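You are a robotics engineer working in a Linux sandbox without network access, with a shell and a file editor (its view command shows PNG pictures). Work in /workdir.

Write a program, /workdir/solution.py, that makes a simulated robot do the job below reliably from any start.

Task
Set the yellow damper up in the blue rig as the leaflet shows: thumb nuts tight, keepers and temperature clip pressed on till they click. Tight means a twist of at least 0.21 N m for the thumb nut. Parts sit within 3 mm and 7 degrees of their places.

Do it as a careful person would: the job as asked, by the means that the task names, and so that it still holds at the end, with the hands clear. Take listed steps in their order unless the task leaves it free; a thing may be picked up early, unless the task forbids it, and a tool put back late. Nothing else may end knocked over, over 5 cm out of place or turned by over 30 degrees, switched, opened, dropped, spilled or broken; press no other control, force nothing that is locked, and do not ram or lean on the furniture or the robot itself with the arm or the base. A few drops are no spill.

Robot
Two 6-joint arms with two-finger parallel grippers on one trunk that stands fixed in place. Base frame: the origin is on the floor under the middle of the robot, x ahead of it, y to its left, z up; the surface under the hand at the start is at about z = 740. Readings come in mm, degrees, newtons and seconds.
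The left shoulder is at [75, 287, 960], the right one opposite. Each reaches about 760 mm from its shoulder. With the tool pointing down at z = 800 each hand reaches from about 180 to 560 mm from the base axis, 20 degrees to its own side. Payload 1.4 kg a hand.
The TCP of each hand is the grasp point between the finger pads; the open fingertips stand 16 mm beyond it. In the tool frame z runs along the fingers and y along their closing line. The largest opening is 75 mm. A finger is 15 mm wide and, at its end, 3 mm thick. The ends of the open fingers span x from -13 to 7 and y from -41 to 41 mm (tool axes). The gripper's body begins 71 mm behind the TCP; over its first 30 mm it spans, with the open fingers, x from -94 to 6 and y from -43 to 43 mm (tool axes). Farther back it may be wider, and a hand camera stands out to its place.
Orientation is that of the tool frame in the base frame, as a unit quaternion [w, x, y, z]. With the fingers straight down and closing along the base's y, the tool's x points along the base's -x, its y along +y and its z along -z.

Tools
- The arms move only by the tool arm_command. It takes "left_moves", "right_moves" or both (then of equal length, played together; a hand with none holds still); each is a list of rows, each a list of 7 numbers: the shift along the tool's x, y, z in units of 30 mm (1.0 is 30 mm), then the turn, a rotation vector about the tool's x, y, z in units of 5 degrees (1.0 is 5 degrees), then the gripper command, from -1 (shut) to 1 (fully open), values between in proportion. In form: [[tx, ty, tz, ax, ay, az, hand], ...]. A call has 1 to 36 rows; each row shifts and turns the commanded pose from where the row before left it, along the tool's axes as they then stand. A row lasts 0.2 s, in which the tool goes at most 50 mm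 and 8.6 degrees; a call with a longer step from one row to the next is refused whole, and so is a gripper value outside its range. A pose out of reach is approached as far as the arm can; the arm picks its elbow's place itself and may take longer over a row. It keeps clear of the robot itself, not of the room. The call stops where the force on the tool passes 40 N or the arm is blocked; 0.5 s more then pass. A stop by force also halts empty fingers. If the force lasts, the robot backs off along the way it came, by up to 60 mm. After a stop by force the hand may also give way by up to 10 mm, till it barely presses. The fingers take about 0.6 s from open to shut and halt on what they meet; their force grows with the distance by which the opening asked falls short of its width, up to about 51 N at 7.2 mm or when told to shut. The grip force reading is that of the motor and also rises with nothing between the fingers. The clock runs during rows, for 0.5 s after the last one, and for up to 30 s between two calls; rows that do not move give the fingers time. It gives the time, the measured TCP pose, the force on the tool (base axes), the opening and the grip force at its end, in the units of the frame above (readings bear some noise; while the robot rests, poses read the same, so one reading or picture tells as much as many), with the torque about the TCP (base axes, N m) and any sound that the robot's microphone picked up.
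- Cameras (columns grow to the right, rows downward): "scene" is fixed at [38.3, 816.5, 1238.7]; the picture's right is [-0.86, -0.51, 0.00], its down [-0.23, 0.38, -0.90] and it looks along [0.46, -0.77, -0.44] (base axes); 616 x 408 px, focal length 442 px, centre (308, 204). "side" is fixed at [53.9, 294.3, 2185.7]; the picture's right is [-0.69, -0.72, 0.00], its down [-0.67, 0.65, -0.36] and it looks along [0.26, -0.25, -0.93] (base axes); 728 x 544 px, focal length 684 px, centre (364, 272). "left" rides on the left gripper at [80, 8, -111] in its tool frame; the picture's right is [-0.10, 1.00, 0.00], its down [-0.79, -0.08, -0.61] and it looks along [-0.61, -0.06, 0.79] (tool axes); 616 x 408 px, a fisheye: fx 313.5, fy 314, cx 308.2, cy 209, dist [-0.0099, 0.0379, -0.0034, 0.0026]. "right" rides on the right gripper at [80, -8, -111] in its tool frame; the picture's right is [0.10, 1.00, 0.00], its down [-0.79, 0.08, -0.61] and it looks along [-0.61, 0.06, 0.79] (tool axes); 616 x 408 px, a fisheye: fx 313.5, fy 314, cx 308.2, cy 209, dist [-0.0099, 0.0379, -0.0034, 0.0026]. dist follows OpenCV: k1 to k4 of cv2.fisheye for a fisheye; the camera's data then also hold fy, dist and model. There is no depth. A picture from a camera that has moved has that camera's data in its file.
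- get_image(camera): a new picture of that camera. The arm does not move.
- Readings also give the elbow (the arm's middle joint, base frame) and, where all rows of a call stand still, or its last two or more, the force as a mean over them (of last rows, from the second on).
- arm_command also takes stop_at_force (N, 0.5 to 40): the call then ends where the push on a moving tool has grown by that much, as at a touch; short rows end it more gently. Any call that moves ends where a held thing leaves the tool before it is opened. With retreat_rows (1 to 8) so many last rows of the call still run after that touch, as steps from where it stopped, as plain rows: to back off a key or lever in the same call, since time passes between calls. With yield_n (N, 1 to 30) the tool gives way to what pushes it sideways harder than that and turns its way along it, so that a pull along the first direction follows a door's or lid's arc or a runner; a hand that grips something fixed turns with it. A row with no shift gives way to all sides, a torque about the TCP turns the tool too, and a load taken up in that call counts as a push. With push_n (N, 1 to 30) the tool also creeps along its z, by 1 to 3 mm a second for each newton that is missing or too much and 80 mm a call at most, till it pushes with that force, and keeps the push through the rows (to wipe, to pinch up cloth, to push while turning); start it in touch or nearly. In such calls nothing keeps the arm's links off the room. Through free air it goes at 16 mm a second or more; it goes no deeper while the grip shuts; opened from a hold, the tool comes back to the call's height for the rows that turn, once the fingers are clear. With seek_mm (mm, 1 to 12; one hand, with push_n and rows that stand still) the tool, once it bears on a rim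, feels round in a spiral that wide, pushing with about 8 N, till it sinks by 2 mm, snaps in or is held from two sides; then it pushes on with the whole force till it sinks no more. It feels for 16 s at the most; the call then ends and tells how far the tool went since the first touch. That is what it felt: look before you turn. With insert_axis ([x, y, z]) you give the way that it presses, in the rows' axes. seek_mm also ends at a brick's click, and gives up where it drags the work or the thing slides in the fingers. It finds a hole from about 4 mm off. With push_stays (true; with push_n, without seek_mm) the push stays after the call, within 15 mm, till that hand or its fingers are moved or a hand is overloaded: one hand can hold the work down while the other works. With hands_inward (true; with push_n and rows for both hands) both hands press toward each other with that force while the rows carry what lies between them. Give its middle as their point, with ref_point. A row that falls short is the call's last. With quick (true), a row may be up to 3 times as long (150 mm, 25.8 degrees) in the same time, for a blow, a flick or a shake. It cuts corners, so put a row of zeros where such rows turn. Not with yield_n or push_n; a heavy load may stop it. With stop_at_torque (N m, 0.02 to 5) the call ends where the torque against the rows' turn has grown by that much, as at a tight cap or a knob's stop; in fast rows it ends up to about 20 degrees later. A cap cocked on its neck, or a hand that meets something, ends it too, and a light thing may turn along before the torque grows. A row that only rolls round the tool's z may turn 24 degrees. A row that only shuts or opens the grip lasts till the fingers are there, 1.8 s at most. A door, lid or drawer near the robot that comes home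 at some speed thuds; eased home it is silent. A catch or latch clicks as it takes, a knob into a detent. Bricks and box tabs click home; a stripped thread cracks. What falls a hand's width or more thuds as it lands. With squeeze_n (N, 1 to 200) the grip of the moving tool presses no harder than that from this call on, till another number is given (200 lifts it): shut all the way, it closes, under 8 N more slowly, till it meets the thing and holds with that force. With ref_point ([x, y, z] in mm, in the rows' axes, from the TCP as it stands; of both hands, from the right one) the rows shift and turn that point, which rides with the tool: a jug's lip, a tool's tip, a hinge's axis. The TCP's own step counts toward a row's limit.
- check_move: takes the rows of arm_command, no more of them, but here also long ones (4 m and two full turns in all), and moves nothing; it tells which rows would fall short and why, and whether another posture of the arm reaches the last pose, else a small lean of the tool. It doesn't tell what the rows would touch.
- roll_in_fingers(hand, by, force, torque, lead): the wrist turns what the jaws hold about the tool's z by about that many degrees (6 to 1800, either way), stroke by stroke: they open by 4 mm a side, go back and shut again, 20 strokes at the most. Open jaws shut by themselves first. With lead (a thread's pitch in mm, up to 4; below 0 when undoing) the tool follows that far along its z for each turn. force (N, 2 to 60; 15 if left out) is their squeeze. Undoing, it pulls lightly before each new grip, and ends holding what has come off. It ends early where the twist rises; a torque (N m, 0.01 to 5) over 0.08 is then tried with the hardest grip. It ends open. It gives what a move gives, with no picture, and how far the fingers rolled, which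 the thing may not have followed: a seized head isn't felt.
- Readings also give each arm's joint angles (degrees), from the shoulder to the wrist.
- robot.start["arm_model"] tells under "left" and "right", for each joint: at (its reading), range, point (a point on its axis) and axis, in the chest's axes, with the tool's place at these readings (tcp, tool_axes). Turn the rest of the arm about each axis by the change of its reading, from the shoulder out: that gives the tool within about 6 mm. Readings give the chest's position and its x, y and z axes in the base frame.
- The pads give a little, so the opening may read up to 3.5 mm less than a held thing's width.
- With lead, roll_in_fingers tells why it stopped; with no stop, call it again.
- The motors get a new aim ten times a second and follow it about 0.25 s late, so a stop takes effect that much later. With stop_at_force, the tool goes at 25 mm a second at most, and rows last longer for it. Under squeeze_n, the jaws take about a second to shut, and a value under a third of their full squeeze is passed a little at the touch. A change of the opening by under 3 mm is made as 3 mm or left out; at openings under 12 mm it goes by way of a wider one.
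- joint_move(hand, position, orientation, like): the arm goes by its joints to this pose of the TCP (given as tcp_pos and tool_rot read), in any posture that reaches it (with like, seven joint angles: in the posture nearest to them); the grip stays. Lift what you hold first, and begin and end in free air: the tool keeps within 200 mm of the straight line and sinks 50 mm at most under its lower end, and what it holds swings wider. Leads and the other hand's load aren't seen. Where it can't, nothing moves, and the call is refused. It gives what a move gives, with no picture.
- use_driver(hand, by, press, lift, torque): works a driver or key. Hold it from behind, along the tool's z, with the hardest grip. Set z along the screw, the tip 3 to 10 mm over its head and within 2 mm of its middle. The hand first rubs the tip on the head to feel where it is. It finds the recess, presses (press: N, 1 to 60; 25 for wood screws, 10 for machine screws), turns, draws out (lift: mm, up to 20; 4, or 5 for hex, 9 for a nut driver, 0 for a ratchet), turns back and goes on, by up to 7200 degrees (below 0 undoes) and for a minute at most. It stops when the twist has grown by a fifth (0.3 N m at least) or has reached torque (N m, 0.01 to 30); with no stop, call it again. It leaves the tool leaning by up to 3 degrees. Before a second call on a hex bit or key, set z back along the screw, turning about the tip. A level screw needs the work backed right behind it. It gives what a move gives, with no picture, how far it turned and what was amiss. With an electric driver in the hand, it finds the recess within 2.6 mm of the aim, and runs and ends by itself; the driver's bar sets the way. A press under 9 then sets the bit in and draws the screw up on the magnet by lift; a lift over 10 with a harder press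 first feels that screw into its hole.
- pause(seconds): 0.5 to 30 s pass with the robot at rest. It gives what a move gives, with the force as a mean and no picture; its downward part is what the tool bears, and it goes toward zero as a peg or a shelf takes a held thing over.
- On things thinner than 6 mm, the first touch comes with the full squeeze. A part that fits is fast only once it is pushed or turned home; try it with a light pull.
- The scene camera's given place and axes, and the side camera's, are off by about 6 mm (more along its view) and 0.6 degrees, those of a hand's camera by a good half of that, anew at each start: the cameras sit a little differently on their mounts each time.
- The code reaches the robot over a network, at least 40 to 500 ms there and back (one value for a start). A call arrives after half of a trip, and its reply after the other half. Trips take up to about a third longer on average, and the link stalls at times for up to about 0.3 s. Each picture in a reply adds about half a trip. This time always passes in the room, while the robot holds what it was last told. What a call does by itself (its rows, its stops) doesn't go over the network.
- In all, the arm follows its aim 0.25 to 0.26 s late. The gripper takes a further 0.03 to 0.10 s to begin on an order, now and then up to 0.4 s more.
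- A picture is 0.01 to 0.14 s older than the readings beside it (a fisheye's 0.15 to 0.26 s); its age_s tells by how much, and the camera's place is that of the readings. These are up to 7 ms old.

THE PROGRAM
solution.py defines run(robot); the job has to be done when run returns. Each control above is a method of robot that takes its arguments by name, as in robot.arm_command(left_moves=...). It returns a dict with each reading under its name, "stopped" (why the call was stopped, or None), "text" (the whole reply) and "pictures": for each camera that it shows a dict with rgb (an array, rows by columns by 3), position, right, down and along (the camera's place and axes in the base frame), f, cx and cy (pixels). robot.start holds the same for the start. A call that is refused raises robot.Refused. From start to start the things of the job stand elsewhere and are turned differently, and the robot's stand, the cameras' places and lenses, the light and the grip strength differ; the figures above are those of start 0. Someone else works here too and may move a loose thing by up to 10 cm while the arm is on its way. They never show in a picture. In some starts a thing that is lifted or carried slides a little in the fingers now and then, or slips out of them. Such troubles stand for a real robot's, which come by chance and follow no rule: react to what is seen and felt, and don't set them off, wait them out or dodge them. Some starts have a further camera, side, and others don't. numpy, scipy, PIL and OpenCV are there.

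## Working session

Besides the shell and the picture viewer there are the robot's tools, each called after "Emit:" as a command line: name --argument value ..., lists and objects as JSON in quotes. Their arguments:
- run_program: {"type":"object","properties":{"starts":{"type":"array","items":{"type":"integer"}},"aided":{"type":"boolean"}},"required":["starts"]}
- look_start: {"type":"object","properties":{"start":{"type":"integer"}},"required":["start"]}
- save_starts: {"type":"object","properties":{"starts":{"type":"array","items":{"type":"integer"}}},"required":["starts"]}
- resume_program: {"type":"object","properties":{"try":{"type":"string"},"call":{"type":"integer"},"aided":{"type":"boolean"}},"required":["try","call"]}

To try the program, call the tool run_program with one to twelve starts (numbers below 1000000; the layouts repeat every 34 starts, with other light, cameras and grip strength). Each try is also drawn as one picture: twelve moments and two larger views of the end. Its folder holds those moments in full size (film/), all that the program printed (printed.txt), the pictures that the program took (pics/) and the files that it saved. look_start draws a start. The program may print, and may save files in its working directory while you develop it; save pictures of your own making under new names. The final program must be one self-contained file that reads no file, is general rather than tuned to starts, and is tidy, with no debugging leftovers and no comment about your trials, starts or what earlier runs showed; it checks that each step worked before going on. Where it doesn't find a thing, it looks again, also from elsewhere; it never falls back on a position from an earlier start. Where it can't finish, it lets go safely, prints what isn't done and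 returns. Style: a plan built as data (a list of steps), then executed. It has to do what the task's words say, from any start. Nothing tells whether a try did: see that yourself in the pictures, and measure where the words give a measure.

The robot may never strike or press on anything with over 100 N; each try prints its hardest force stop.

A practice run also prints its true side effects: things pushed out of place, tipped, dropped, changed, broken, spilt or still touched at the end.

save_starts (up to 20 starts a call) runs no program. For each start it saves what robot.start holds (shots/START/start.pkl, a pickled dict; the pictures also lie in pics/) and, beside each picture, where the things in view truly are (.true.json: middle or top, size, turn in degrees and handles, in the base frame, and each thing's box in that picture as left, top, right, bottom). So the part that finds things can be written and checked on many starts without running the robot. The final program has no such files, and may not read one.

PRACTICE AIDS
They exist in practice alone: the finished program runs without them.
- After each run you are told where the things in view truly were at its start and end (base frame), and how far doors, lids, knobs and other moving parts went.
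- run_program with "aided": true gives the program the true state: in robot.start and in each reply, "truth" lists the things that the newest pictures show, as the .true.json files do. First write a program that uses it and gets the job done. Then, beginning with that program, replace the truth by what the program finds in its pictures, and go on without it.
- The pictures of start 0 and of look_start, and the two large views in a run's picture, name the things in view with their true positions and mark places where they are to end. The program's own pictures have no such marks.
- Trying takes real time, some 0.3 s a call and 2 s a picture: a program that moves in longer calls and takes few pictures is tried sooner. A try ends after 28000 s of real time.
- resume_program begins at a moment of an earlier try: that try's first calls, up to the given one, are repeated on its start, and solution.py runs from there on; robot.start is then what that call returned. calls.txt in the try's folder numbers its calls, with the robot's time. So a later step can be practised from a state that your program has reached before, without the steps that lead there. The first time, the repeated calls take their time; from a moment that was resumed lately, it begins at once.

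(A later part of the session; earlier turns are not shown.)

```bash
cd /workdir && cat src/k_bench.py; cat fv.py
```

```text
# ---------------------------------------------------------------- the bench: what is where, and how to get there

def note(*words):
    pass


def surest_fit(views, thing, about, near, wide, others=()):
    """Fits a thing to views within the near spread, unless a fit from farther off is clearly better.
    The spreads are covariances of the six-part step."""
    best = fit_edges(views, [thing.body], about, near, others, (6, 3, 2))
    variances, axes = np.linalg.eigh(wide[:3, :3])
    tries = [(np.zeros(3), wide, (14, 8, 4, 2, 2))]
    tries += [(way * np.sqrt(variances[axis]) * axes[:, axis], 4 * near, (6, 3, 2))
              for axis in (1, 2) for way in (-0.9, 0.9)]
    bar = best.support + 0.07 + 4 / max(best.count, 20)
    for shift, spread, reaches in tries:
        fit = fit_edges(views, [(thing.kind.shape, shifted(thing.pose, shift))], about + shift, spread, others, reaches)
        fit.step[:3] += shift
        if fit.support > bar:
            best, bar = fit, fit.support
    return best


class Bench:
    def __init__(self, robot):
        self.hands = [Hand(robot, name) for name in SIDES]
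        self.loose, self.placed = [], []
        self.working = None
        self.chance = np.random.default_rng(0)

    def bodies(self, *without):
        things = [thing for thing in self.loose + self.placed if thing not in without]
        return [(RIG, frame()), (PEDESTAL, self.hands[0].base), *(thing.body for thing in things)]

    def terrain(self, *without, extra=()):
        return Terrain([*self.bodies(*without), *extra])

    def survey(self):
        """Looks all over the table, calibrates the arms on the rig, and finds the parts."""
        views = []
        for hand in self.hands:
            hand.fix_aim()
            hand.swing(lookout(hand.side, *PARKING))
        for hand in self.hands:
            for place in LOOKOUTS:
                hand.swing(lookout(hand.side, *place), 1)
                views.append(hand.look())
            hand.swing(lookout(hand.side, *PARKING))
        calibrate(self.hands, views)
        for hand in self.hands:
            hand.wood = wood_colour([view for view in views if view.hand is hand])
        self.take_stock(views, TOP)
        if self.missing():
            self.search(TOP)
        note("surveyed", views)

    def take_stock(self, views, area):
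        """Brings up to date what lies in an area that the views show."""
        for thing in list(self.loose):
            if is_inside(area, thing.pose) and thing.kind is not LEAFLET:
                seen = Thing(thing.kind, thing.pose)
                fit = settle(closest_views(views, seen), seen, self.bodies(thing), (4, 2, 2), 1.5)
                if fit.count > 20 and fit.support < 0.8 * thing.kind.plainly:
                    self.loose.remove(thing)
        on_table = [kind for kind in self.missing() if kind is not WASHER]
        self.loose += Seeker(views, area, self.bodies()).resting(on_table)
        for stand, y in itertools.product(self.loose_ones(STAND), (-30, 30)):
            washer = Thing(WASHER, stand.pose @ flat(0, y, 19))
            if WASHER in self.missing() and all(thing.apart(washer.pose) > 10 for thing in self.loose_ones(WASHER)):
                fit = settle(closest_views(views, washer), washer, self.bodies(stand), (4, 2, 2), 1)
                note("washer", fit.support, fit.count, fit.step)
                self.loose += [washer] * (fit.support > WASHER.plainly)
        note("missing", [kind.name for kind in self.missing()])

    def loose_ones(self, kind):
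        return [thing for thing in self.loose if thing.kind is kind]

    def missing(self):
        kinds = list(TO_FIND)
        for thing in self.loose + self.placed:
            kinds.remove(thing.kind)
        return kinds

    def search(self, area, kind=None, dropped=False):
        """Looks over an area from new places and takes stock of it, or seeks a kind of part that was dropped there."""
        area, views = np.clip(area, TOP[:, :1], TOP[:, 1:]), []
        counts = np.maximum(np.ptp(area, axis=1) // 170, 2).astype(int)
        xs, ys = (np.linspace(*span, 2 * count + 1)[1::2] for span, count in zip(area, counts))
        for column, y in enumerate(ys):
            for x in xs[::(-1) ** column]:
                point = np.array([x, y, 10]) + (20, 20, 0) * self.chance.uniform(-1, 1, 3)
                views += self.inspect(self.nearest_hand(point), point, distance=230)
        if views and not dropped:
            self.take_stock(views, area)
        if views and kind in self.missing():
            self.loose += self.find_fallen(views, kind, area)

    def find_fallen(self, views, kind, area):
        """Looks closely at what may be a fallen part. Returns it in a list, if it is one."""
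        spots = [(0, -30, 19), (0, 30, 19), *cells([(-24, 25), (-54, 55)], 8.0, 12).reshape(-1, 3)]
        perches = [stand.pose @ flat(*spot) for stand in self.loose_ones(STAND) for spot in spots if kind is WASHER]
        tried = []
        for guess in Seeker(views, area, self.bodies()).fallen(kind, perches, 0.18):
            if len(tried) < 4 and all(norm(guess.middle - place) > 25 for place in tried):
                tried.append(guess.middle)
                views = self.inspect(self.nearest_hand(guess.middle), guess.middle, 3, 140 + kind.shape.reach)
                note("closer", guess.middle, tilt_of(guess.pose), len(views))
                thing = views and self.make_out([self.set_right(view) for view in views], guess, perches)
                if thing:
                    return [thing]
        return []

    def make_out(self, views, guess, perches):
        """The fallen part that close views show at or near a guess, if there is one."""
        others, terrain = self.bodies(), self.terrain()
        area = guess.middle[:2, None] + np.array([-1, 1]) * (guess.kind.shape.reach + 35)
        things = Seeker(views, area, others).fallen(guess.kind, perches, 0.05)
        things = [*[thing for thing in things if guess.apart(thing.pose) < 45][:5], guess]
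        merits = [settle_leaning(views, thing, others, terrain) * (0.9 if thing.tumbled else 1) for thing in things]
        shares = [colour_share(views, thing, others) for thing in things]
        note("made out", [(thing.middle, round(tilt_of(thing.pose)), round(float(merit), 2), round(float(share), 2)) for thing, merit, share in zip(things, merits, shares)])
        scores = [merit * (1 + share) * (merit > 0.3 and share > 0.4) for merit, share in zip(merits, shares)]
        return Thing(guess.kind, things[np.argmax(scores)].pose, True) if max(scores) > 0.5 else None

    def nearest_hand(self, point):
        return min(self.hands,
                   key=lambda hand: norm(apply(hand.base, shoulder(hand.side)) - point) - 40 * (hand is self.working))

    def travel(self, hand, pose, grip=None):
        """Goes over everything to a pose, with what the hand holds."""
        if self.working is not hand:
            self.park()
        self.working = hand
        points = [finger_points(hand.opening, 0), HOUSING]
        if grip:
            skin = apply(grip.held, skin_of(grip.thing.kind.shape, 8.0))
            points += [skin, skin - max(grip.give - 12, 0) * hand.pose[2, :3]]
        hand.fix_aim(anew=True)
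        path = route(hand, pose, np.vstack(points), self.terrain(grip and grip.thing))
        hand.follow(path, 1, lead=hand.leads_to_bear(path, grip.thing.kind.weight, grip.middle) if grip else 0)
        if np.abs(hand.joints - path[-1]).max() > 8:
            hand.lose_aim()
            raise Setback("the arm didn't get where it was sent")

    def park(self):
        """Takes the working hand out of the way."""
        if self.working:
            self.travel(self.working, self.working.pose_at(lookout(self.working.side, *PARKING)))
            self.working = None

    def inspect(self, hand, point, count=1, distance=170.0):
        """Views of a point from above, from different sides."""
        views, terrain = [], self.terrain()
        tools = np.vstack([viewpoints(hand, point, terrain, distance * farther) for farther in (1, 1.2, 1.45)])
        sights = (tools @ hand.mount)[:, :3, 3] - point
        costs = 25 * norm(sights) / distance + norm(hand.joints_for(tools) - hand.joints) / 60
        sights /= norm(sights)[:, None]
        costs += self.chance.random(len(tools)) - 12 * sights[:, 2]
        for _ in range(count if len(tools) else 0):
            best = costs.argmin()
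            self.travel(hand, tools[best])
            views.append(hand.look())
            costs += 60 * np.maximum(sights @ sights[best] - 0.85, 0)
        return views

    def sight_rig(self, view):
        """How the rig is seen to be shifted from where the arm's readings have it."""
        eye = view.pose[:3, 3]
        fit = fit_edges([view], [(RIG, frame())], eye, (0.8, 0.8, 0.8, 0.25, 0.25, 0.25), self.bodies()[1:], (5, 3, 2))
        note("rig", view, [(RIG, nudged(frame(), fit.step, eye))], fit)
        return nudged(frame(), fit.step, eye)

    def set_right(self, view):
        """Corrects a view's pose by the rig that it shows."""
        view.pose = inverse(self.sight_rig(view)) @ view.pose
        return view


from bm import *
def moves(d):
    f=open('runs/'+d+'/moves.pkl','rb');R_=[]
    try:
        while 1: R_.append(pickle.load(f))
    except EOFError: pass
    return R_
def pics(b,d,n0,n1):
    M=moves(d);out=[];st=pickle.load(open('runs/'+d+'/sv.pkl','rb'))[-1];mount={}
    for h in b.hands:
        mount[h.name]=inverse(forward(h.side,np.delete(st[h.name+'_joint angles'],2)))@given_camera_pose(st['pictures'][h.name])
    for f in sorted(glob.glob('runs/'+d+'/pics/*.png'),key=lambda f:int(os.path.basename(f).split('_')[0])):
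        n,name=os.path.basename(f)[:-4].split('_');n=int(n)
        if not n0-250<=n<=n1+250 or name not in('left','right'): continue
        h=next(h for h in b.hands if h.name==name);j=json.load(open(f[:-4]+'.json'));C=given_camera_pose(j)
        MM=[m for m in M if m['hand']==name and abs(m['n']-n)<300]
        P=forward(h.side,np.array([m['q1'] for m in MM]))@mount[name]
        e=norm(P[:,:3,3]-C[:3,3])+100*norm(P[:,:3,2]-C[:3,2])+np.abs([m['n']-n for m in MM])/300;m=MM[e.argmin()]
        if not n0<=m['n']<=n1 or e.min()>8: continue
        p=dict(rgb=cv2.imread(f)[...,::-1],**{k:j[k] for k in('f','fy','cx','cy','dist')})
        links=np.clip(m['q0'],m['q1']-PLAY,m['q1']+PLAY)
        v=View(p,h.pose_at(links)@h.mount);v.hand,v.links,v.n,v.file=h,links,m['n'],n;h.width=m['w'];h.hide_fingers(v);out.append(v)
    return out
def crop(v,point,bodies=(),half=60,k=3):
    c=v.project(np.array(point,float)).astype(int);x0,y0=np.clip(c-half,0,(616-2*half,408-2*half))
    im=draw(v,bodies,k) if len(bodies) else cv2.resize(v.rgb[...,::-1].copy(),None,fx=k,fy=k,interpolation=cv2.INTER_CUBIC)
    im=im[y0*k:(y0+2*half)*k,x0*k:(x0+2*half)*k].copy();cv2.putText(im,str(v.n),(5,20),0,.7,(0,255,255),2);return im
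```

```bash
cd /workdir && cat src/d_parts.py; sed -n 1,77p src/d_models.py
```

```text
# ---------------------------------------------------------------- the parts (z = 0 at the bottom)

def ring(radius, bore, height, bevel, foot=0.6):
    shape = Shape(1.2).cylinder((0, 0), radius, (foot, height - 0.1), "foot sides")
    return shape.circle((0, 0, height), radius - bevel).circle((0, 0, height), bore)


def block(xs, ys, height, holes, pin_top):
    """A block with dowel holes and an upright pin at the origin."""
    shape = Shape(1.5).box(xs, ys, (0.2, height), "top foot sides")
    for hole in holes:
        shape.circle((*hole, height), 4.2)
    return shape.cylinder((0, 0), 4.9, (height, pin_top - 0.2), "sides").circle((0, 0, pin_top), 3.8)


def bush_shape():
    return ring(14.2, 5.1, 27.2, 0.35, 20).cylinder((0, 0), 10.35, (2, 20), "foot sides").circle((0, 0, 0), 5.1)


def nut_shape():
    return ring(14.8, 5.5, 15.6, 0.4, 6).cylinder((0, 0), 10, (0, 6), "foot sides").circle((0, 0, 0), 5.5)


def keeper_shape():
    shape = Shape(1.0).cylinder((0, 0), 7.8, (0.5, 13), "foot sides").cylinder((0, 0), 5.9, (13, 14.7), "top")
    return shape.circle((0, 0, 0), 3.2)


def damper_shape():
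    shape = Shape(1.5)
    for y in (-125, 125):
        shape.cylinder((0, y), 16.8, (8.6, 27.2), "top foot sides").circle((0, y, 28), 11.8)
    shape.spacing = 2.5
    shape.cylinder((0, 18), 18, (-16.7, 104.9), "top foot sides", 1).cylinder((0, 18), 5.3, (-108, -16.7), "sides", 1)
    return shape.circle((0, 54.6, 18), 18, 1).circle((0, 75.7, 18), 18, 1)


def sensor_shape():
    shape = Shape(1.2)
    for y in (-100, 100):
        shape.cylinder((0, y), 7.3, (5, 11.3), "top").circle((0, y, 11.3), 3.9)
    shape.spacing = 2.0
    shape.box((-8, 8), (-23, 85), (1.7, 14.2), "top foot sides").rectangle((-4.7, 4.7), (-0.2, 60.2), 15.9)
    return shape.cylinder((0, 8), 2.5, (-93, -23), "", 1)


def clip_shape():
    shape = Shape(1.5).box((-22.7, 22.7), (-9.6, 9.6), (26.2, 30.5), "top foot sides")
    for xs in ((-22.7, -19), (19, 22.7)):
        shape.box(xs, (-9.6, 9.6), (0.5, 26.2), "foot sides")
    shape.box((-11.8, 11.8), (-9.6, 9.6), (31, 46), "sides").rectangle((-11.6, 11.6), (-8.2, 8.2), 47.5)
    return shape.circle((-5, 0, 48.3), 1.9).circle((5, 0, 48.3), 1.9)


def stand_shape():
    shape = Shape(2.0).box((-25, 25), (-55, 55), (0.5, STAND_TOP), "top")
    for y in (-30, 30):
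        shape.cylinder((0, y), 7.5, (STAND_TOP, 19), "").cylinder((0, y), 3.5, (19, 26), "")
    return shape


def leaflet_shape():
    """The leaflet, which leans back from its foot at x = 0."""
    shape, lean = Shape(4.0), 0.554
    for z in range(0, 280, 20):
        shape.box((lean * z, lean * z + 40), (-210, 210), (z, z + 20), "")
    return shape.path([(100 * lean, -210, 100), (0, -210, 2), (0, 210, 2), (100 * lean, 210, 100)])


def holds(points, axes, width, cost=0.0, spot=FINGER_END):
    """Ways to pinch a part: where a spot of the fingers meets it, and along which axis. Later points cost more."""
    return [(np.array(point, float), axis, width, cost + 0.25 * rank, np.array(spot, float))
            for rank, point in enumerate(points) for axis in axes]


def round_holds(ys, z, rises, width, cost=0.0, most=24):
    """Ways to pinch a round bar that lies along y at a height z, also with the hand rolled about it."""
    return [hold for roll in range(-most, most + 1, 8) for hold in holds(
        [(0, y, z) + rise * turn(Y, roll) @ Z for y in ys for rise in rises],
        [turn(Y, roll) @ axis for axis in ACROSS], width, cost + min(abs(roll) / 8, 3))]


def up(x, y, heights):
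    return [(x, y, z) for z in heights]


def beside(z):
    return [(0, -4.5, z), (0, 4.5, z)]


def lying(shape, rotation):
    """The pose in which a shape, so turned, touches the table about the origin."""
    points = skin_of(shape, 1.0) @ rotation.T
    return frame(-np.r_[points[:, :2].mean(0), points[:, 2].min()], rotation)


ACROSS, LENGTHWISE = (X, -X), (Y, -Y)
ALL_ROUND = [turn(Z, yaw) @ X for yaw in range(0, 360, 15)]
UPRIGHT = frame()
ROUND = 24
GREYS = ("grey", "black")


@dataclass(eq=False)
class Kind:
    name: str
    shape: Shape
    colours: tuple             # its colours, as the pictures are sorted into them
    level: float               # the height at which its outline is sought
    symmetry: int = 1          # how many times it repeats in a turn about its z
    holds: list = field(default_factory=list)
    rests: tuple = (UPRIGHT,)  # the poses in which it can lie on the table
    lookalikes: tuple = ()     # the moves about its middle after which its outline is about the same
    plainly: float = 0.35      # the share of its edges that pictures confirm at the least
    weight: float = 0.0        # N, where it matters
    eyes: tuple = ((0, 0, 0),)  # where it goes on pins, if they are far apart
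    topples: tuple = ()        # the turns (axis, degrees) after which it can come to rest when it falls
    rescues: list = field(default_factory=list)  # further holds by which to pick it up then

    def tumbles(self):
        return tuple(lying(self.shape, turn(*topple)) for topple in self.topples)

    def period(self, rest):
        """After how many degrees about the upright it lies the same again."""
        return 360 / self.symmetry if abs(rest[2, 2]) > 0.98 else 360


LEAFLET = Kind("leaflet", leaflet_shape(), (*GREYS, "teal", "blue"), 2,
               lookalikes=[flat(0, y, 0) for y in (-50, -25, 25, 50)])
STAND = Kind("washer stand", stand_shape(), GREYS, 2, 2)
LOAD_CELL = Kind("load cell", block((-18, 18), (-18, 80), 20, [(0, 41), (0, 67)], 71), (*GREYS, "purple"), 18, 1,
                 holds([(0, y, 14) for y in (32, 42, 22)], ACROSS, 36) + holds(up(0, 0, (36, 46)), ALL_ROUND, 9.6, 2),
                 lookalikes=[flat(0, 0, 0, 180)], weight=2.3, topples=((Y, 90), (Y, -90), (X, -146)),
                 rescues=holds([(x, y, 10) for y in (32, 50) for x in (-8, 8)], (Z, -Z), 20))
CROSSHEAD = Kind("crosshead", block((-28, 28), (-42, 17), 20, [(-17, -28), (17, -28)], 71), ("red",), 9, 1,
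                 holds([(0, y, 14) for y in (-12, -4)], ACROSS, 56) + holds([(0, -12.5, 14)], LENGTHWISE, 59)
                 + holds(up(0, 0, (36, 46)), ALL_ROUND, 9.6, 1),
                 lookalikes=[flat(0, 0, 0, yaw) for yaw in (90, 180, 270)], weight=1.9,
                 topples=((Y, 90), (Y, -90), (X, 90), (X, -90), (X, 126)))
SPACER = Kind("spacer", ring(14.65, 5.1, 12, 0.6), ("teal",), 8, ROUND, holds(up(0, 0, (9.5, 11, 12.5, 14)), [X], 29),
              topples=((X, 90),), rescues=holds([(0, 0, 6), (0, 0, 16), *beside(6)], [X], 29))
DAMPER = Kind("damper", damper_shape(), (*GREYS, "yellow", "green"), 18, 1,
              round_holds((25, 35, 45, 55), 18, (-3, 1), 36), weight=6.3, eyes=((0, 125, 0), (0, -125, 0)),
              topples=((Y, 30), (Y, -30), (Y, 90), (Y, -90)), rescues=round_holds((30, 50), 18, (0, 4), 36, 1, 128))
BUSH = Kind("bush", bush_shape(), ("red",), 18, ROUND, holds(up(0, 0, (24, 26, 28, 30)), [X], 29),
            topples=((X, 180), (X, 78)), rescues=holds([*up(0, 0, (6, 2)), *beside(6)], [X], 21))
WASHER = Kind("washer", ring(15.7, 5.6, 3.1, 0), GREYS, 2, ROUND, holds(up(0, 0, (3, 4.5, 6)), [X], 32), plainly=0.17,
              rescues=[hold for corner in FINGER_CORNERS for hold in holds(up(0, 0, (1.6, 2.3)), [X], 32, 3, corner)])
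NUT = Kind("thumb nut", nut_shape(), ("yellow",), 8, ROUND, holds(up(0, 0, (10, 11.5, 13, 14.5)), [X], 30), plainly=0.3,
           topples=((X, 180), (X, 90), (X, 51)), rescues=holds([*up(0, 0, (5, 3.5)), *beside(10)], [X], 30))
SENSOR = Kind("sensor", sensor_shape(), (*GREYS, "purple"), 8, 1,
              holds([(0, y, z) for y in (20, 5, 35, 50) for z in (10, 13)], ACROSS, 16)
              + round_holds((-42, -52), 8, (2.5, 4.5), 5, 10), eyes=((0, 100, 0), (0, -100, 0)),
              topples=((Y, 90), (Y, -90), (Y, 180)), rescues=round_holds((-34,), 8, (3, 5), 5, 10, 176))
KEEPER = Kind("keeper", keeper_shape(), ("black",), 8, ROUND, holds(up(0, 0, (9.5, 11, 12.5, 14)), [X], 16),
              topples=((X, 180), (X, 90)), rescues=holds([*beside(2), *beside(9.5)], [X], 16))
CLIP = Kind("temperature clip", clip_shape(), ("green",), 8, 2,
            holds([(0, y, z) for z in (41, 44) for y in (0, 4)], ACROSS, 24) + holds(up(0, 0, (38, 41)), [Y], 20, 5)
            + holds([(0, y, 24) for y in (2, 4.5)], ACROSS, 45.4, 1)
            + holds([(0, y, 36.6) for y in (2, 4.5)], (Z, -Z), 21.5, 2),
            (frame((0, 25, 9.8), turn(X, 90)), UPRIGHT), topples=((Y, 90), (X, 180)),
            rescues=holds([(x, 0, 22) for x in (-20, 20)], [Y], 19.2))
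SADDLE = Kind("saddle", block((-46, 46), (-13, 13), 11.7, [(-34, 0), (34, 0)], 45), GREYS, 8, 2,
              holds(up(0, 0, (9.5, 11, 12.5)), [Y], 26) + holds(up(0, 0, (25, 30)), ALL_ROUND[:12], 9.6, 1),
              topples=((X, 90), (Y, 141)), rescues=holds([(x, 0, 5) for x in (0, -20, 20)], [Y], 26))
WEIGHT = Kind("weight", ring(24.8, 5.4, 13.2, 0), GREYS, 8, ROUND, holds(up(0, 0, (9.5, 11, 12.5, 14)), [X], 50),
              weight=1.7, topples=((X, 90),), rescues=holds(up(0, 0, (6, 17)), [X], 50))


@dataclass(eq=False)
class Thing:
    kind: Kind
    pose: np.ndarray
    handled: bool = False

    @property
    def body(self):
        return self.kind.shape, self.pose

    @property
    def eyes(self):
        return apply(self.pose, self.kind.eyes)

    @property
    def middle(self):
        return apply(self.pose, self.kind.shape.middle)

    @property
    def tumbled(self):
        """Whether it lies otherwise than in one of its rests."""
        return all(abs(self.pose[2, 2] - rest[2, 2]) > 0.3 or norm(np.abs(self.pose[2, :3]) - np.abs(rest[2, :3])) > 0.2
                   for rest in self.kind.rests)

    @property
    def spin(self):
        """The degrees about the upright that move its ends by 1 mm; 0 if no turn changes it."""
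        return 60 / self.kind.shape.reach * (self.kind.period(self.pose) > 360 / ROUND)

    def distance(self, points):
        return self.kind.shape.distance(apply(inverse(self.pose), points))

    def overlaps(self, other):
        return other.distance(apply(self.pose, self.kind.shape.points)).min() < -2 or self.apart(other.pose) < 12

    def apart(self, pose):
        """How far its middle is from where it would be at that pose."""
        return norm(self.middle - apply(pose, self.kind.shape.middle))


# ---------------------------------------------------------------- the rig and the hand

TABLE = 740.0
PLATE = np.array([[-88.0, 58.0], [-243.0, 247.4]])
PLATE_TOP, DRIVE_TOP, STAND_TOP = 14.0, 61.5, 7.5
FULL_OPENING = 75.0
FINGER_END = np.array([-1.0, 0.0, 9.5])  # the middle of the fingers' ends
FINGER_CORNERS = ((-7, 0, 17), (5, 0, 17))


def rig_shape():
    """The rig; x = 0 is the damper's axis and z = 0 the table."""
    rig = Shape(2.5).box(*PLATE, (2, 12), "top foot")
    rig.box(PLATE[0] + (2, -2), PLATE[1] + (2, -2), (0, PLATE_TOP), "")
    rig.box((-22.2, 22.2), (126.2, 230.4), (12, 18.4), "top")
    rig.box((-31.4, 31.4), (-150.2, -81.7), (12, 18.3), "top")
    rig.box((-75.3, -31), (-118.1, -97.7), (12, 18.3), "")
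    rig.path([(-33, -118.1, 18.4), (-75.3, -118.1, 18.4), (-75.3, -97.7, 18.4), (-33, -97.7, 18.4)])
    rig.box((-28, 28), (-243, -163), (12, DRIVE_TOP), "")
    rig.rectangle((-40.1, -27.6), (156.8, 217.3), 14.3).rectangle((-15.3, 15.3), (-233.1, -172.5), 62.4)
    rig.spacing = 1.2
    for x, y in itertools.product((-75.9, 46.3), (-230.9, 235.2)):
        rig.circle((x, y, 16.6), 4.1)
    for dowel in ((0, 214), (0, 188), (17, -131), (-17, -131)):
        rig.cylinder(dowel, 3.9, (20, 41.6))
    for post in ((34, 27), (-34, 27)):
        rig.cylinder(post, 3.8, (18, 100.6), "top").cylinder(post, 8.1, (12, 18), "top")
    for stud in ((-66, 92), (-66, -108)):
        rig.cylinder(stud, 6.9, (12, 33), "top").cylinder(stud, 2.9, (33, 50.3))
    return rig


def finger_outlines():
    """The open fingers' outlines as their camera sees them, in the tool frame."""
    fingers = Shape(1.5)
    for side in (-1, 1):
        for outline in ([(-7.2, 0.5, 14), (-14.7, 0.5, 7), (-42.2, 0.5, -35)],
                        [(6, 3.7, 11), (7.6, 6.8, -13.5), (7.4, 20.2, -45)]):
            fingers.path([(x, side * (FULL_OPENING / 2 + y), z) for x, y, z in outline])
    fingers.spacing = 0.25
    for side in (-1, 1):
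        fingers.line((4, side * 38.0, 18.7), (4, side * 40.0, 18.7))
    return fingers


def finger_pieces(opening):
    """Corners of the convex pieces of the fingers and of their rack, in the tool frame."""
    levels = [(17, -8, 6, 3.5), (-13.5, -28, 8, 7), (-62, -60, 10, 27)]  # z, back, front, thickness
    pieces = [np.array([(x, side * (opening / 2 + y), z) for z, back, front, thickness in pair
                        for x in (back, front) for y in (0, thickness)])
              for pair in zip(levels, levels[1:]) for side in (-1, 1)]
    return pieces + [np.array(list(itertools.product((-60, 10), (y, y + 25), (-56, -100))), float)
                     for y in np.arange(-62.5, 60, 25)]


def finger_skin():
    """Points on the inner and outer faces of the finger on the +y side, as if the grip were shut."""
    inner, outer = [], []
    for z in (17, 12, 7, 1, -5, -11, -18, -25, -32, -40, -48, -56, -64):
        back, front, thickness = (np.interp(-z, (-17, 13.5, 62), ends)
                                  for ends in ((-8, -44, -96), (6, 8, 10), (3.3, 8, 27)))
        for x in np.linspace(back, front, int((front - back) / (5 if z > -5 else 8)) + 2):
            inner += [(x, 0, z)] * (z > -20)
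            outer.append((x, thickness, z))
    return np.array(inner), np.array(outer)


RIG = rig_shape()
INNER_FACE, OUTER_FACE = finger_skin()
PEDESTAL = Shape().box((150, 165), (-700, 700), (TABLE, 865), "top")  # the robot's, in the base frame
GRIPPER_BODY = Shape().box((-96, 10), (-45, 45), (-110, -56), "").box((-60, 10), (-62, 62), (-100, -60), "")
CAMERA_BODY = Shape().box((-13, 13), (-21, 21), (-24, 8), "")
HOUSING = np.vstack([GRIPPER_BODY.skin(16), apply(frame((80, 0, -111), turn(Y, -38)), CAMERA_BODY.skin(14)),
                     np.linspace((10, 0, -125), (80, 0, -120), 6),
                     Shape().cylinder((-44, 0), 36, (-200, -110), "").skin(24)])
```

```bash
cd /workdir && sed -n 1,222p src/i_plan.py
```

```text
# ---------------------------------------------------------------- planning grasps and routes

GAP = 5.0  # between an open finger and its part
FIELD = np.array([[-420, 420], [-760, 760]])
REGRASP_COST, TIPPING_COST = 12.0, 60.0
CRAMPED = 1000.0  # the cost of a grasp in which the gripper's body may brush something


class Terrain:
    """How high things stand over each square millimetre of the table."""

    def __init__(self, bodies):
        self.heights = np.zeros(np.ptp(FIELD, axis=1), np.float32)
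        for shape, pose in bodies:
            points = apply(pose, skin_of(shape, 2.5 if shape in (LEAFLET.shape, PEDESTAL) else 0.9))
            np.maximum.at(self.heights, self.index(points), points[:, 2])
        self.grown = {}

    def index(self, points):
        return tuple(np.clip(points[..., axis] - low + 0.5, 0, high - low - 1).astype(np.int32)
                     for axis, (low, high) in enumerate(FIELD))

    def within(self, radius):
        """The greatest height within a radius of each cell."""
        if radius not in self.grown:
            span = np.arange(-int(radius), int(radius) + 1)
            disc = np.hypot(span, span[:, None]) <= radius if radius < 15 else np.ones((len(span),) * 2)
            self.grown[radius] = cv2.dilate(self.heights, disc.astype(np.uint8))
        return self.grown[radius]

    def headroom(self, points, radius):
        """How far sets of points (..., n, 3) are above everything within a radius."""
        return (points[..., 2] - self.within(radius)[self.index(points)]).min(-1)

    def free_spots(self, room, count):
        """Places spread over the near part of the table that have that much room about them."""
        spots = cells([(-240, 60), (-440, 441)], 0.0, 20).reshape(-1, 3)
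        rooms = cv2.distanceTransform((self.heights < 1).astype(np.uint8), cv2.DIST_L2, 5)[self.index(spots)]
        merits, chosen = np.where(rooms > room, np.minimum(rooms, room + 30) - np.abs(spots[:, 1]) / 8, -np.inf), []
        while len(chosen) < count and np.isfinite(merits.max()):
            chosen.append(spots[merits.argmax()])
            merits[norm(spots - chosen[-1]) < 75] = -np.inf
        return chosen


def arm_room(hand, joints, terrain):
    """How far the wrist and forearm stay from everything on the table."""
    points = apply(hand.base, skeleton(hand.side, joints + hand.offsets)[1])
    elbow, cuff, wrist = np.moveaxis(points[..., 2:5, :], -2, 0)
    spine = np.stack([wrist, cuff, 0.7 * cuff + 0.3 * elbow, 0.4 * cuff + 0.6 * elbow], -2)
    return terrain.headroom(spine, 50) - 50


def finger_points(widths, gap=GAP):
    """Points (..., n, 3) that bound the fingers between shut on these widths and open."""
    half = np.asarray(widths)[..., None, None] / 2 * Y
    finger = np.concatenate([INNER_FACE + half, OUTER_FACE + half + gap * Y], -2)
    return np.concatenate([finger, finger * (1, -1, 1)], -2)


def carried(poses, points):
    return points @ np.swapaxes(poses[..., :3, :3], -1, -2) + poses[..., None, :3, 3]


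class Grasps:
    def __init__(self, kind, poses, widths, costs):
        copies = np.array([flat(0, 0, 0, yaw) for yaw in np.arange(0, 360, 360 / kind.symmetry)])
        self.poses = copies[:, None] @ np.array(poses)  # of the tool in the part's frame: (copies, grasps, 4, 4)
        self.widths, self.costs = np.array(widths), np.array(costs)


@functools.cache
def grasps_of(kind, rescue):
    ways, poses, widths, costs = kind.holds + kind.rescues * rescue, [], [], []
    for (point, axis, width, cost, spot), swing in itertools.product(ways, range(0, 360, 5)):
        along = turn(axis, swing) @ np.cross(axis, np.cross(axis, Y if abs(axis[2]) > 0.9 else Z))
        along /= norm(along)
        pose = frame(point, np.c_[np.cross(axis, along), axis, along]) @ frame(-spot)
        if rescue or min(rest[2, :3] @ along for rest in kind.rests) < -0.35:
            hand = np.vstack([finger_points(width + 2 * GAP, 0), HOUSING])
            if kind.shape.distance(apply(pose, hand)).min() > 3:
                poses.append(pose), widths.append(width), costs.append(cost)
    return Grasps(kind, poses, widths, costs)


def grasp_costs(hand, grasps, pose, terrain, lift=15, push=0):
    """What each grasp costs on a part at a pose: infinite where the hand can't get there and lift it.
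    push: the newtons with which the part has to be pressed down."""
    tools = pose @ grasps.poses
    costs = np.full(tools.shape[:2], np.inf)
    chosen = np.nonzero((tools[..., 2, 2] < -0.36) & (np.abs(tools[..., 2, 1]) < 0.62))
    tools = tools[chosen]
    joints = hand.joints_for(tools)
    room = np.minimum(slack(joints), slack(hand.joints_for(tools + (frame(lift * Z) - frame()))) + 3)
    room = np.minimum(room, trunk_gap(forward(hand.side, joints)) / 2 - 1)
    keep = room > 3
    keep[keep] = arm_room(hand, joints[keep], terrain) > 5
    keep[keep] = terrain.headroom(carried(tools[keep], HOUSING), 1.5) > 0
    tools, joints, room, chosen = tools[keep], joints[keep], room[keep], tuple(index[keep] for index in chosen)
    fingers = carried(tools.astype(np.float32), finger_points(grasps.widths[chosen[1]]).astype(np.float32))
    pitch = np.degrees(np.arcsin(tools[:, 2, 0]))
    cost = 40 / (room - 1) + (joints[:, 5] / 100) ** 2 + np.maximum(12.5 - joints[:, 2] / 4, 0) ** 2
    cost += ((pitch + 12) / 25) ** 2 + 30 * np.maximum(np.abs(tools[:, 2, 1]) - 0.42, 0)
    origins = np.linalg.inv(grasps.poses[chosen])[:, :3, 3]
    cost += 2 * (push * np.abs(leads_to_press(hand.side, joints + hand.offsets, origins)).max(-1) / MOST_LEAD) ** 3
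    housings = carried(tools, HOUSING)
    for radius, height, penalty in ((6, 3, CRAMPED), (11, 3, 20), (18, 8, 3)):
        cost += penalty * (terrain.headroom(housings, radius) < height)
    for radius, penalty in ((0, np.inf), (1.5, 6), (3, 3), (5, 1.5), (8, 0.5)):
        cost += np.where(terrain.headroom(fingers, radius) > 1.2, 0, penalty)
    costs[chosen] = cost
    return costs


def strokes(costs):
    """For the costs (..., copies, grasps) on a nut: the cost and the degrees of the best clockwise stroke from each."""
    worst = np.maximum.accumulate([np.roll(costs, count, -2) for count in range(9)])[1:]
    totals = np.moveaxis(worst, 0, -1) + 24 / np.arange(1, 9)
    return totals.min(-1) - 3, (totals.argmin(-1) + 1) * 360 / ROUND


@dataclass
class Transfer:
    hand: Hand
    grasp: np.ndarray   # the tool's pose in the part's frame
    width: float
    target: np.ndarray  # the part's pose when it is let go
    final: bool
    stroke: float       # how far the hand can turn it there
    cost: float


def resting_places(thing, rests, terrain, spots):
    """Poses in which a thing can be set down on the table in one of these rests, at these spots or at free ones."""
    skin = skin_of(thing.kind.shape, 4.0)
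    free = terrain.free_spots(min(thing.kind.shape.reach, 25) + 10, 9 - len(rests) * thing.tumbled)
    for spot, rest in itertools.product([spot * (1, 1, 0) for spot in spots] + free, rests):
        for yaw in np.arange(0, thing.kind.period(rest), 15 if len(rests) < 3 else 30):
            pose = flat(*spot, yaw) @ rest
            points = apply(pose, skin)
            if terrain.within(8)[terrain.index(points)].max() < 1 and points[:, 0].min() > TOP[0, 0] + 15:
                yield pose


def tippings(thing):
    """A tumbled thing turned part of the way up, just over the table: let go so, it falls the rest of the way."""
    axis = np.cross(thing.pose[:3, 2], Z)
    axis = axis / norm(axis) if norm(axis) > 0.3 else thing.pose[:3, 1]
    return [shifted(lying(thing.kind.shape, turn(axis, degrees) @ thing.pose[:3, :3]), 3 * Z)
            for degrees in (90, 78, 66, 54) if degrees < tilt_of(thing.pose) + 10]


def detours(thing):
    """The ways to set a thing down on its way, each as: its poses on the table, the cost of the best plan so far
    above which they are worth trying, and the cost of going on from there where that can't be planned ahead."""
    yield thing.kind.rests, REGRASP_COST + 6, np.inf
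    if thing.tumbled:
        yield tippings(thing), TIPPING_COST, TIPPING_COST
        yield [lying(thing.kind.shape, thing.pose[:3, :3])], 4 * TIPPING_COST, np.inf


def goal_costs(hand, grasps, step, terrain):
    """What each grasp costs where the step ends, and how far it can turn the part there."""
    costs = grasp_costs(hand, grasps, shifted(step.goal, step.drop * Z), terrain,
                        step.entry - step.seat[2] - step.drop + 8, 30 * (step.finish == "click"))
    costs += 38 * np.maximum(-grasps.poses[..., 2, 0] - 0.58, 0)  # so pitched, the camera sees the part edge-on
    return strokes(costs) if step.finish == "screw" else (costs, np.zeros_like(costs))


def spins(thing):
    """The poses that are all the same for a thing, but offer different grasps."""
    return [thing.pose @ flat(0, 0, 0, yaw) for yaw in ((0, 5, 10) if thing.spin == 0 else (0,))]


def plan_transfer(hands, thing, step, terrain, shunned=(), aside=False, rescue=False):
    """The first move of the cheapest way to bring a thing to its goal, by way of the table if need be.
    shunned: (hand, tool pose) of grasps that have failed. aside: it has to go to a free place first.
    rescue: it may be held in any way at all."""
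    grasps = grasps_of(thing.kind, rescue or thing.tumbled)

    def costs_at(pose):
        return np.array([grasp_costs(hand, grasps, pose, terrain) for hand in hands])

    last_costs, stroke_angles = np.swapaxes([goal_costs(hand, grasps, step, terrain) for hand in hands], 0, 1)
    if step.finish == "screw" and step.carries(thing):
        thing.pose, start = frame(thing.pose[:3, 3]), last_costs  # it is gripped where its strokes begin
    else:
        thing.pose = min(spins(thing), key=lambda pose: (costs_at(pose) + grasps.costs).min())
        start = costs_at(thing.pose)
    for hand, tool in shunned:
        alike = np.einsum("sgij,ij->sg", (thing.pose @ grasps.poses)[..., :3, :3], tool[:3, :3]) > 2.9
        start[hands.index(hand)] += 4 * alike
    targets, ends, onward = [step.goal], last_costs.min(1)[None], np.zeros(1)
    spots = [] if aside else [thing.middle if thing.tumbled else thing.pose[:3, 3]]
    for rests, bearable, afterwards in () if step.carries(thing) else detours(thing):
        if aside or (ends + onward[:, None, None] + start.min(1) + grasps.costs).min() > bearable:
            places = list(resting_places(thing, rests, terrain, spots))
            targets, ends = targets + places, np.array([*ends, *(costs_at(place).min(1) for place in places)])
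            onward = np.r_[onward, [afterwards + tilt_of(place) for place in places]]
            steady = np.isinf(onward)
            for _ in range(3):
                by_grasp = (ends + onward[:, None, None]).min(0) + grasps.costs
                onward[steady] = REGRASP_COST + (ends[steady] + by_grasp).min((1, 2), initial=np.inf)
    onward[0] = np.inf if aside else 0
    totals = ends + onward[:, None, None] + start.min(1) + grasps.costs
    target, hand, grasp = np.unravel_index(totals.argmin(), totals.shape)
    if not np.isfinite(totals.min()):
        return None
    copies = [costs[hand, :, grasp].argmin() for costs in (start, costs_at(targets[target]) if target else last_costs)]
    first, last = grasps.poses[copies, grasp]
    return Transfer(hands[hand], first, grasps.widths[grasp], targets[target] @ last @ inverse(first), target == 0,
                    stroke_angles[hand, copies[1], grasp], totals.min())


def pick_cost(hands, thing, terrain, rescue=False):
    """What the easiest grasp on a thing costs."""
    grasps = grasps_of(thing.kind, rescue or thing.tumbled)
    return min((grasp_costs(hand, grasps, pose, terrain) + grasps.costs).min()
               for hand in hands for pose in spins(thing))


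def plan_drag(hands, thing, terrain, cleared):
```

```bash
cd /workdir && for s in 161 162 160; do echo "=== $s"; awk '/STEP 11/{f=1} f{print} /STEP 14/{exit}' runs/050_start$s/log.txt | grep -E "SETBACK|again|drag|aside|^\[[0-9 ]+\] ==|STEP|shut|down|held step" | cut -c1-190 | sed -n 1,42p; done
```

```text
=== 161
[887 1977] STEP 11 ok cpu 148.36 [([499.0, 70.0, 778.0], -90.0, 0, [770.0, 786.0])]
[887 1977] == temperature clip on the green band left 48.09 45.40 False 0.00 pitch 15.00 at [ 0.  2. 24.] [-260.13  381.49    9.8 ]
[895 2004] shut 44.80 45.40 [ 0.2   0.74  0.88 -0.18 -0.12 -0.13]
[899 2007] SETBACK forced drop
[931 2062] again temperature clip [(array([-253.57,  341.33,    9.8 ]), 90)] []
[931 2062] == temperature clip on the green band left 31.43 24.00 False 0.00 pitch -35.00 at [ 0.  4. 44.] [-250.35  316.84    9.8 ]
[939 2095] shut 23.20 24.00 [ 0.37 -0.51 -0.58 -0.12 -0.04  0.23]
[945 2108] held step [ 0.31 -0.31 -0.27 -0.05 -0.26 -0.03] sup 0.61 n 283
[951 2119] == temperature clip on the green band left 9.61 24.00 True 0.00 pitch 30.00 at [ 0.  0. 44.] [-159.29  -80.76   -0.  ]
[959 2132] shut 23.20 24.00 [ 0.77 -1.07 -0.78  0.04 -0.32 -0.24]
[964 2140] held step [ 0.01  0.06 -0.21  0.6   0.25 -0.22] sup 0.68 n 270
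[970 2150] held step [-0.03  0.07 -0.22  0.83  0.24 -0.15] sup 0.64 n 270
[992 2186] held step [ 0.11  0.05 -0.24  1.13  0.33 -0.12] sup 0.64 n 270
[996 2193] down [-0.17 -0.21 -0.73  0.25 -0.12 -0.74] [-5.3  0.7  2.5]
[1004 2212] SETBACK it didn't click
[1019 2243] again temperature clip [(array([ 0.78, 87.2 , 79.  ]), 0)] []
[1019 2243] == temperature clip on the green band left 12.05 20.00 True 0.00 pitch 24.98 at [ 0.  0. 38.] [ 0.77 87.21 54.29]
[1026 2261] shut 19.20 20.00 [-0.53 -0.26 -1.24  0.25 -0.17 -0.27]
[1030 2266] held step [ 0.4   0.23 -0.09  0.13  0.52 -0.08] sup 0.55 n 175
[1037 2278] down [ 0.34 -0.68  0.32  0.34 -0.01  1.65] [-0.6  1.5  2.2]
[1046 2298] SETBACK it didn't click
[1060 2325] again temperature clip [(array([ 0.92, 85.88, 79.14]), 1)] []
[1060 2325] == temperature clip on the green band left 12.26 24.00 True 0.00 pitch 30.50 at [ 0.  0. 44.] [ 1.06 85.66 54.44]
[1071 2347] shut 23.00 24.00 [-0.35  0.64  0.71  0.87 -0.09  0.01]
[1078 2356] held step [ 0.05 -0.81  0.94  0.82  0.14 -0.07] sup 0.63 n 267
[1084 2367] down [-0.33 -0.41  0.26  0.05  0.24  0.44] [-3.2  0.2  1.5]
[1093 2386] SETBACK it didn't click
[1108 2418] again temperature clip [(array([ 0.68, 85.75, 79.09]), 0)] []
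[1108 2418] == temperature clip on the green band left 16.05 20.00 True 0.00 pitch 25.02 at [ 0.  0. 38.] [ 0.69 85.8  54.38]
[1117 2439] shut 19.20 20.00 [ 0.24 -0.08 -0.15 -0.11  0.17 -0.24]
[1120 2442] held step [-0.05  0.47 -0.24  0.3   0.07 -0.02] sup 0.51 n 183
[1130 2459] down [ 4.13  0.35  0.45  0.07 -0.2   1.62] [-2.2  1.   3. ]
[1139 2478] SETBACK it didn't click
[1153 2506] again temperature clip [(array([ 4.6 , 85.39, 78.86]), 0)] []
[1153 2506] == temperature clip on the green band left 17.46 24.00 True 0.00 pitch 34.96 at [-0. -4. 44.] [ 4.57 85.41 54.15]
[1171 2540] shut 0.00 24.00 [ 0.11  0.5  -0.09 -0.17  0.09  0.25]
[1172 2542] SETBACK the fingers didn't shut on it as they should
[1213 2625] again temperature clip [(array([44.11, 89.36, 36.37]), 151)] []
[1213 2625] drag temperature clip [44.11 89.36 36.37] None
[1213 2625] SETBACK no hand could take it
[1327 2885] again temperature clip [(array([45.23, 81.65, 37.43]), 146)] []
[1327 2885] drag temperature clip [45.23 81.65 37.43] None
=== 162
[993 2529] STEP 11 ok cpu 162.66 []
[993 2529] == temperature clip on the green band left 47.81 45.40 False 0.00 pitch 20.00 at [ 0.  2. 24.] [109.62 155.62   9.8 ]
[1009 2578] shut 44.90 45.40 [ 0.01  0.15  0.25 -0.08  0.21  0.03]
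[1013 2582] SETBACK forced drop
[1053 2674] again temperature clip [(array([92.09, 77.53,  9.8 ]), 90)] []
[1053 2674] == temperature clip on the green band left 50.71 45.40 False 0.00 pitch 5.00 at [ 0.  2. 24.] [75.12 59.58  9.8 ]
[1070 2726] shut 44.90 45.40 [-0.52  0.92 -0.3   0.06 -0.31  0.18]
[1075 2737] held step [ 0.46 -0.85  0.36 -1.88 -1.01 -0.06] sup 0.55 n 226
[1083 2754] == temperature clip on the green band left 27.55 24.00 False 0.00 pitch -30.00 at [ 0.  4. 44.] [-171.92  282.04    9.8 ]
[1091 2773] shut 23.20 24.00 [-0.39  0.7   0.73  0.33  0.36 -0.24]
[1096 2784] held step [ 0.01 -0.52 -0.56  0.53  0.16 -0.01] sup 0.58 n 310
[1103 2798] == temperature clip on the green band left 5.40 24.00 True 0.00 pitch 10.00 at [ 0.  0. 44.] [-158.21  -60.87    0.  ]
[1110 2812] shut 23.20 24.00 [ 0.16 -0.58  0.29 -0.22 -0.26  0.16]
[1115 2821] held step [-0.06 -0.42  0.08  0.54  0.09 -0.13] sup 0.64 n 249
[1120 2830] held step [ 0.02 -0.28  0.21  0.48  0.07 -0.03] sup 0.60 n 250
[1133 2854] held step [-0.03 -0.32  0.11  0.44 -0.07  0.03] sup 0.59 n 250
[1140 2868] down [ 0.37 -1.15 -0.2   0.37  0.71 -0.31] [-3.4  1.8  1.1]
[1148 2888] SETBACK it didn't click
[1161 2912] again temperature clip [(array([ 0.75, 86.6 , 77.77]), 0)] []
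[1161 2912] == temperature clip on the green band left 7.09 24.00 True 0.00 pitch 29.68 at [-0. -4. 44.] [ 0.75 86.74 53.07]
[1168 2933] shut 23.20 24.00 [-0.78  0.28 -0.79  0.02 -0.11  0.14]
[1172 2938] held step [ 0.01 -0.42  0.55  0.74 -0.1  -0.09] sup 0.61 n 268
[1179 2953] down [ 0.69  0.71  0.29 -1.38 -0.23 -1.36] [-1.9 -0.5  3.4]
[1186 2972] SETBACK it didn't click
[1199 2996] again temperature clip [(array([ 0.35, 87.09, 77.7 ]), 0)] []
[1199 2996] == temperature clip on the green band left 7.50 24.00 True 0.00 pitch 5.21 at [ 0.  0. 44.] [ 0.33 87.18 52.99]
[1207 3017] shut 23.20 24.00 [-0.32 -1.23 -1.16  0.04  0.12  0.03]
[1211 3022] held step [ 0.09  0.54  0.09 -0.7  -0.24 -0.03] sup 0.56 n 236
[1212 3031] SETBACK stopped in row 32 (left hand): the held thing left the tool; the commanded pose is now the measured one
[1367 3406] again temperature clip [] []
[1492 3707] again temperature clip [] []
[1492 3707] SETBACK it is nowhere to be seen
[1616 4007] again temperature clip [] []
[1616 4007] SETBACK it is nowhere to be seen
[1776 4391] again temperature clip [] []
[1776 4391] SETBACK it is nowhere to be seen
[1913 4704] again temperature clip [] []
[1913 4704] SETBACK it is nowhere to be seen
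[2064 5079] again temperature clip [] []
[2064 5079] SETBACK it is nowhere to be seen
[2225 5462] again temperature clip [] []
[2225 5462] SETBACK it is nowhere to be seen
=== 160
[951 1900] STEP 11 ok cpu 195.79 [([449.0, 70.0, 778.0], -90.0, 180, [770.0, 786.0])]
[951 1900] == temperature clip on the green band left 50.18 45.40 False 0.00 pitch 45.00 at [ 0.  2. 24.] [188.19 185.44   9.8 ]
[963 1939] shut 44.90 45.40 [ 0.83 -0.54  1.22  0.26 -0.35  0.01]
[967 1942] SETBACK forced drop
[1100 2194] again temperature clip [(array([ 99.79, 216.48,   9.8 ]), 90)] []
[1100 2194] == temperature clip on the green band left 44.81 45.40 False 0.00 pitch 25.00 at [ 0.  2. 24.] [ 88.53 238.46   9.8 ]
[1110 2229] shut 44.90 45.40 [-0.51 -0.06 -1.08  0.16 -0.16  0.2 ]
[1115 2239] held step [-0.   -0.86 -0.78 -0.48 -0.22  0.19] sup 0.55 n 180
[1121 2248] == temperature clip on the green band right 30.59 24.00 False 0.00 pitch -30.00 at [ 0.  4. 44.] [-171.29 -139.07    9.8 ]
[1131 2277] shut 23.00 24.00 [-0.08  0.75  0.05  0.16  0.12  0.07]
[1137 2289] held step [-0.08  0.56 -0.24 -0.28  0.12 -0.07] sup 0.59 n 310
[1147 2305] == temperature clip on the green band left 5.88 24.00 True 0.00 pitch 15.00 at [-0.  0. 44.] [-161.19    0.12    0.  ]
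[1158 2332] shut 23.00 24.00 [ 0.04 -0.3  -1.06  0.39 -0.28  0.03]
[1163 2339] held step [-0.39 -0.17 -0.21  0.57  0.13  0.05] sup 0.67 n 254
[1166 2342] held step [-0.38 -0.1  -0.17  0.6   0.15  0.  ] sup 0.67 n 254
[1179 2361] held step [-0.32  0.02 -0.09  0.63  0.08 -0.03] sup 0.63 n 253
[1181 2364] down [ 0.87 -0.11  0.13 -0.15  0.12 -0.02] [-4.1  1.8  0.8]
[1189 2382] SETBACK it didn't click
[1203 2404] again temperature clip [(array([-0.89, 83.47, 77.19]), 0)] []
[1203 2404] == temperature clip on the green band left 8.38 24.00 True 0.00 pitch -5.19 at [ 0.  0. 44.] [-0.99 83.56 52.48]
[1214 2427] SETBACK it isn't where it was
[1354 2701] again temperature clip [(array([-24.92, 100.3 ,  35.3 ]), 180)] []
[1354 2701] == temperature clip on the green band left 182.52 19.20 False 0.00 pitch 25.00 at [-20.   0.  22.] [-24.92 100.3   60.  ]
[1364 2735] shut 19.30 19.20 [ 0.62 -0.99 -0.92 -0.63  0.01 -0.26]
[1369 2744] held step [-1.06 -1.63  0.57 12.57 -7.95  0.39] sup 0.29 n 90
[1376 2757] SETBACK something is in the hand's way
[1493 2969] again temperature clip [] []
[1620 3233] again temperature clip [] []
[1620 3233] SETBACK it is nowhere to be seen
[1747 3495] again temperature clip [] []
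[1747 3495] SETBACK it is nowhere to be seen
[1875 3768] again temperature clip [] []
[1875 3768] SETBACK it is nowhere to be seen
[2016 4063] again temperature clip [] []
[2016 4063] SETBACK it is nowhere to be seen
[2052 4139] again temperature clip [(array([15.12, 68.71, 23.8 ]), 90)] []
[2052 4139] drag temperature clip [15.12 68.71 23.8 ] None
[2052 4139] SETBACK no hand could take it
[2179 4405] again temperature clip [] []
[2292 4623] again temperature clip [] []
[2292 4623] SETBACK it is nowhere to be seen
[2292 4623] STEP 14 FAILED cpu 440.97 []
```

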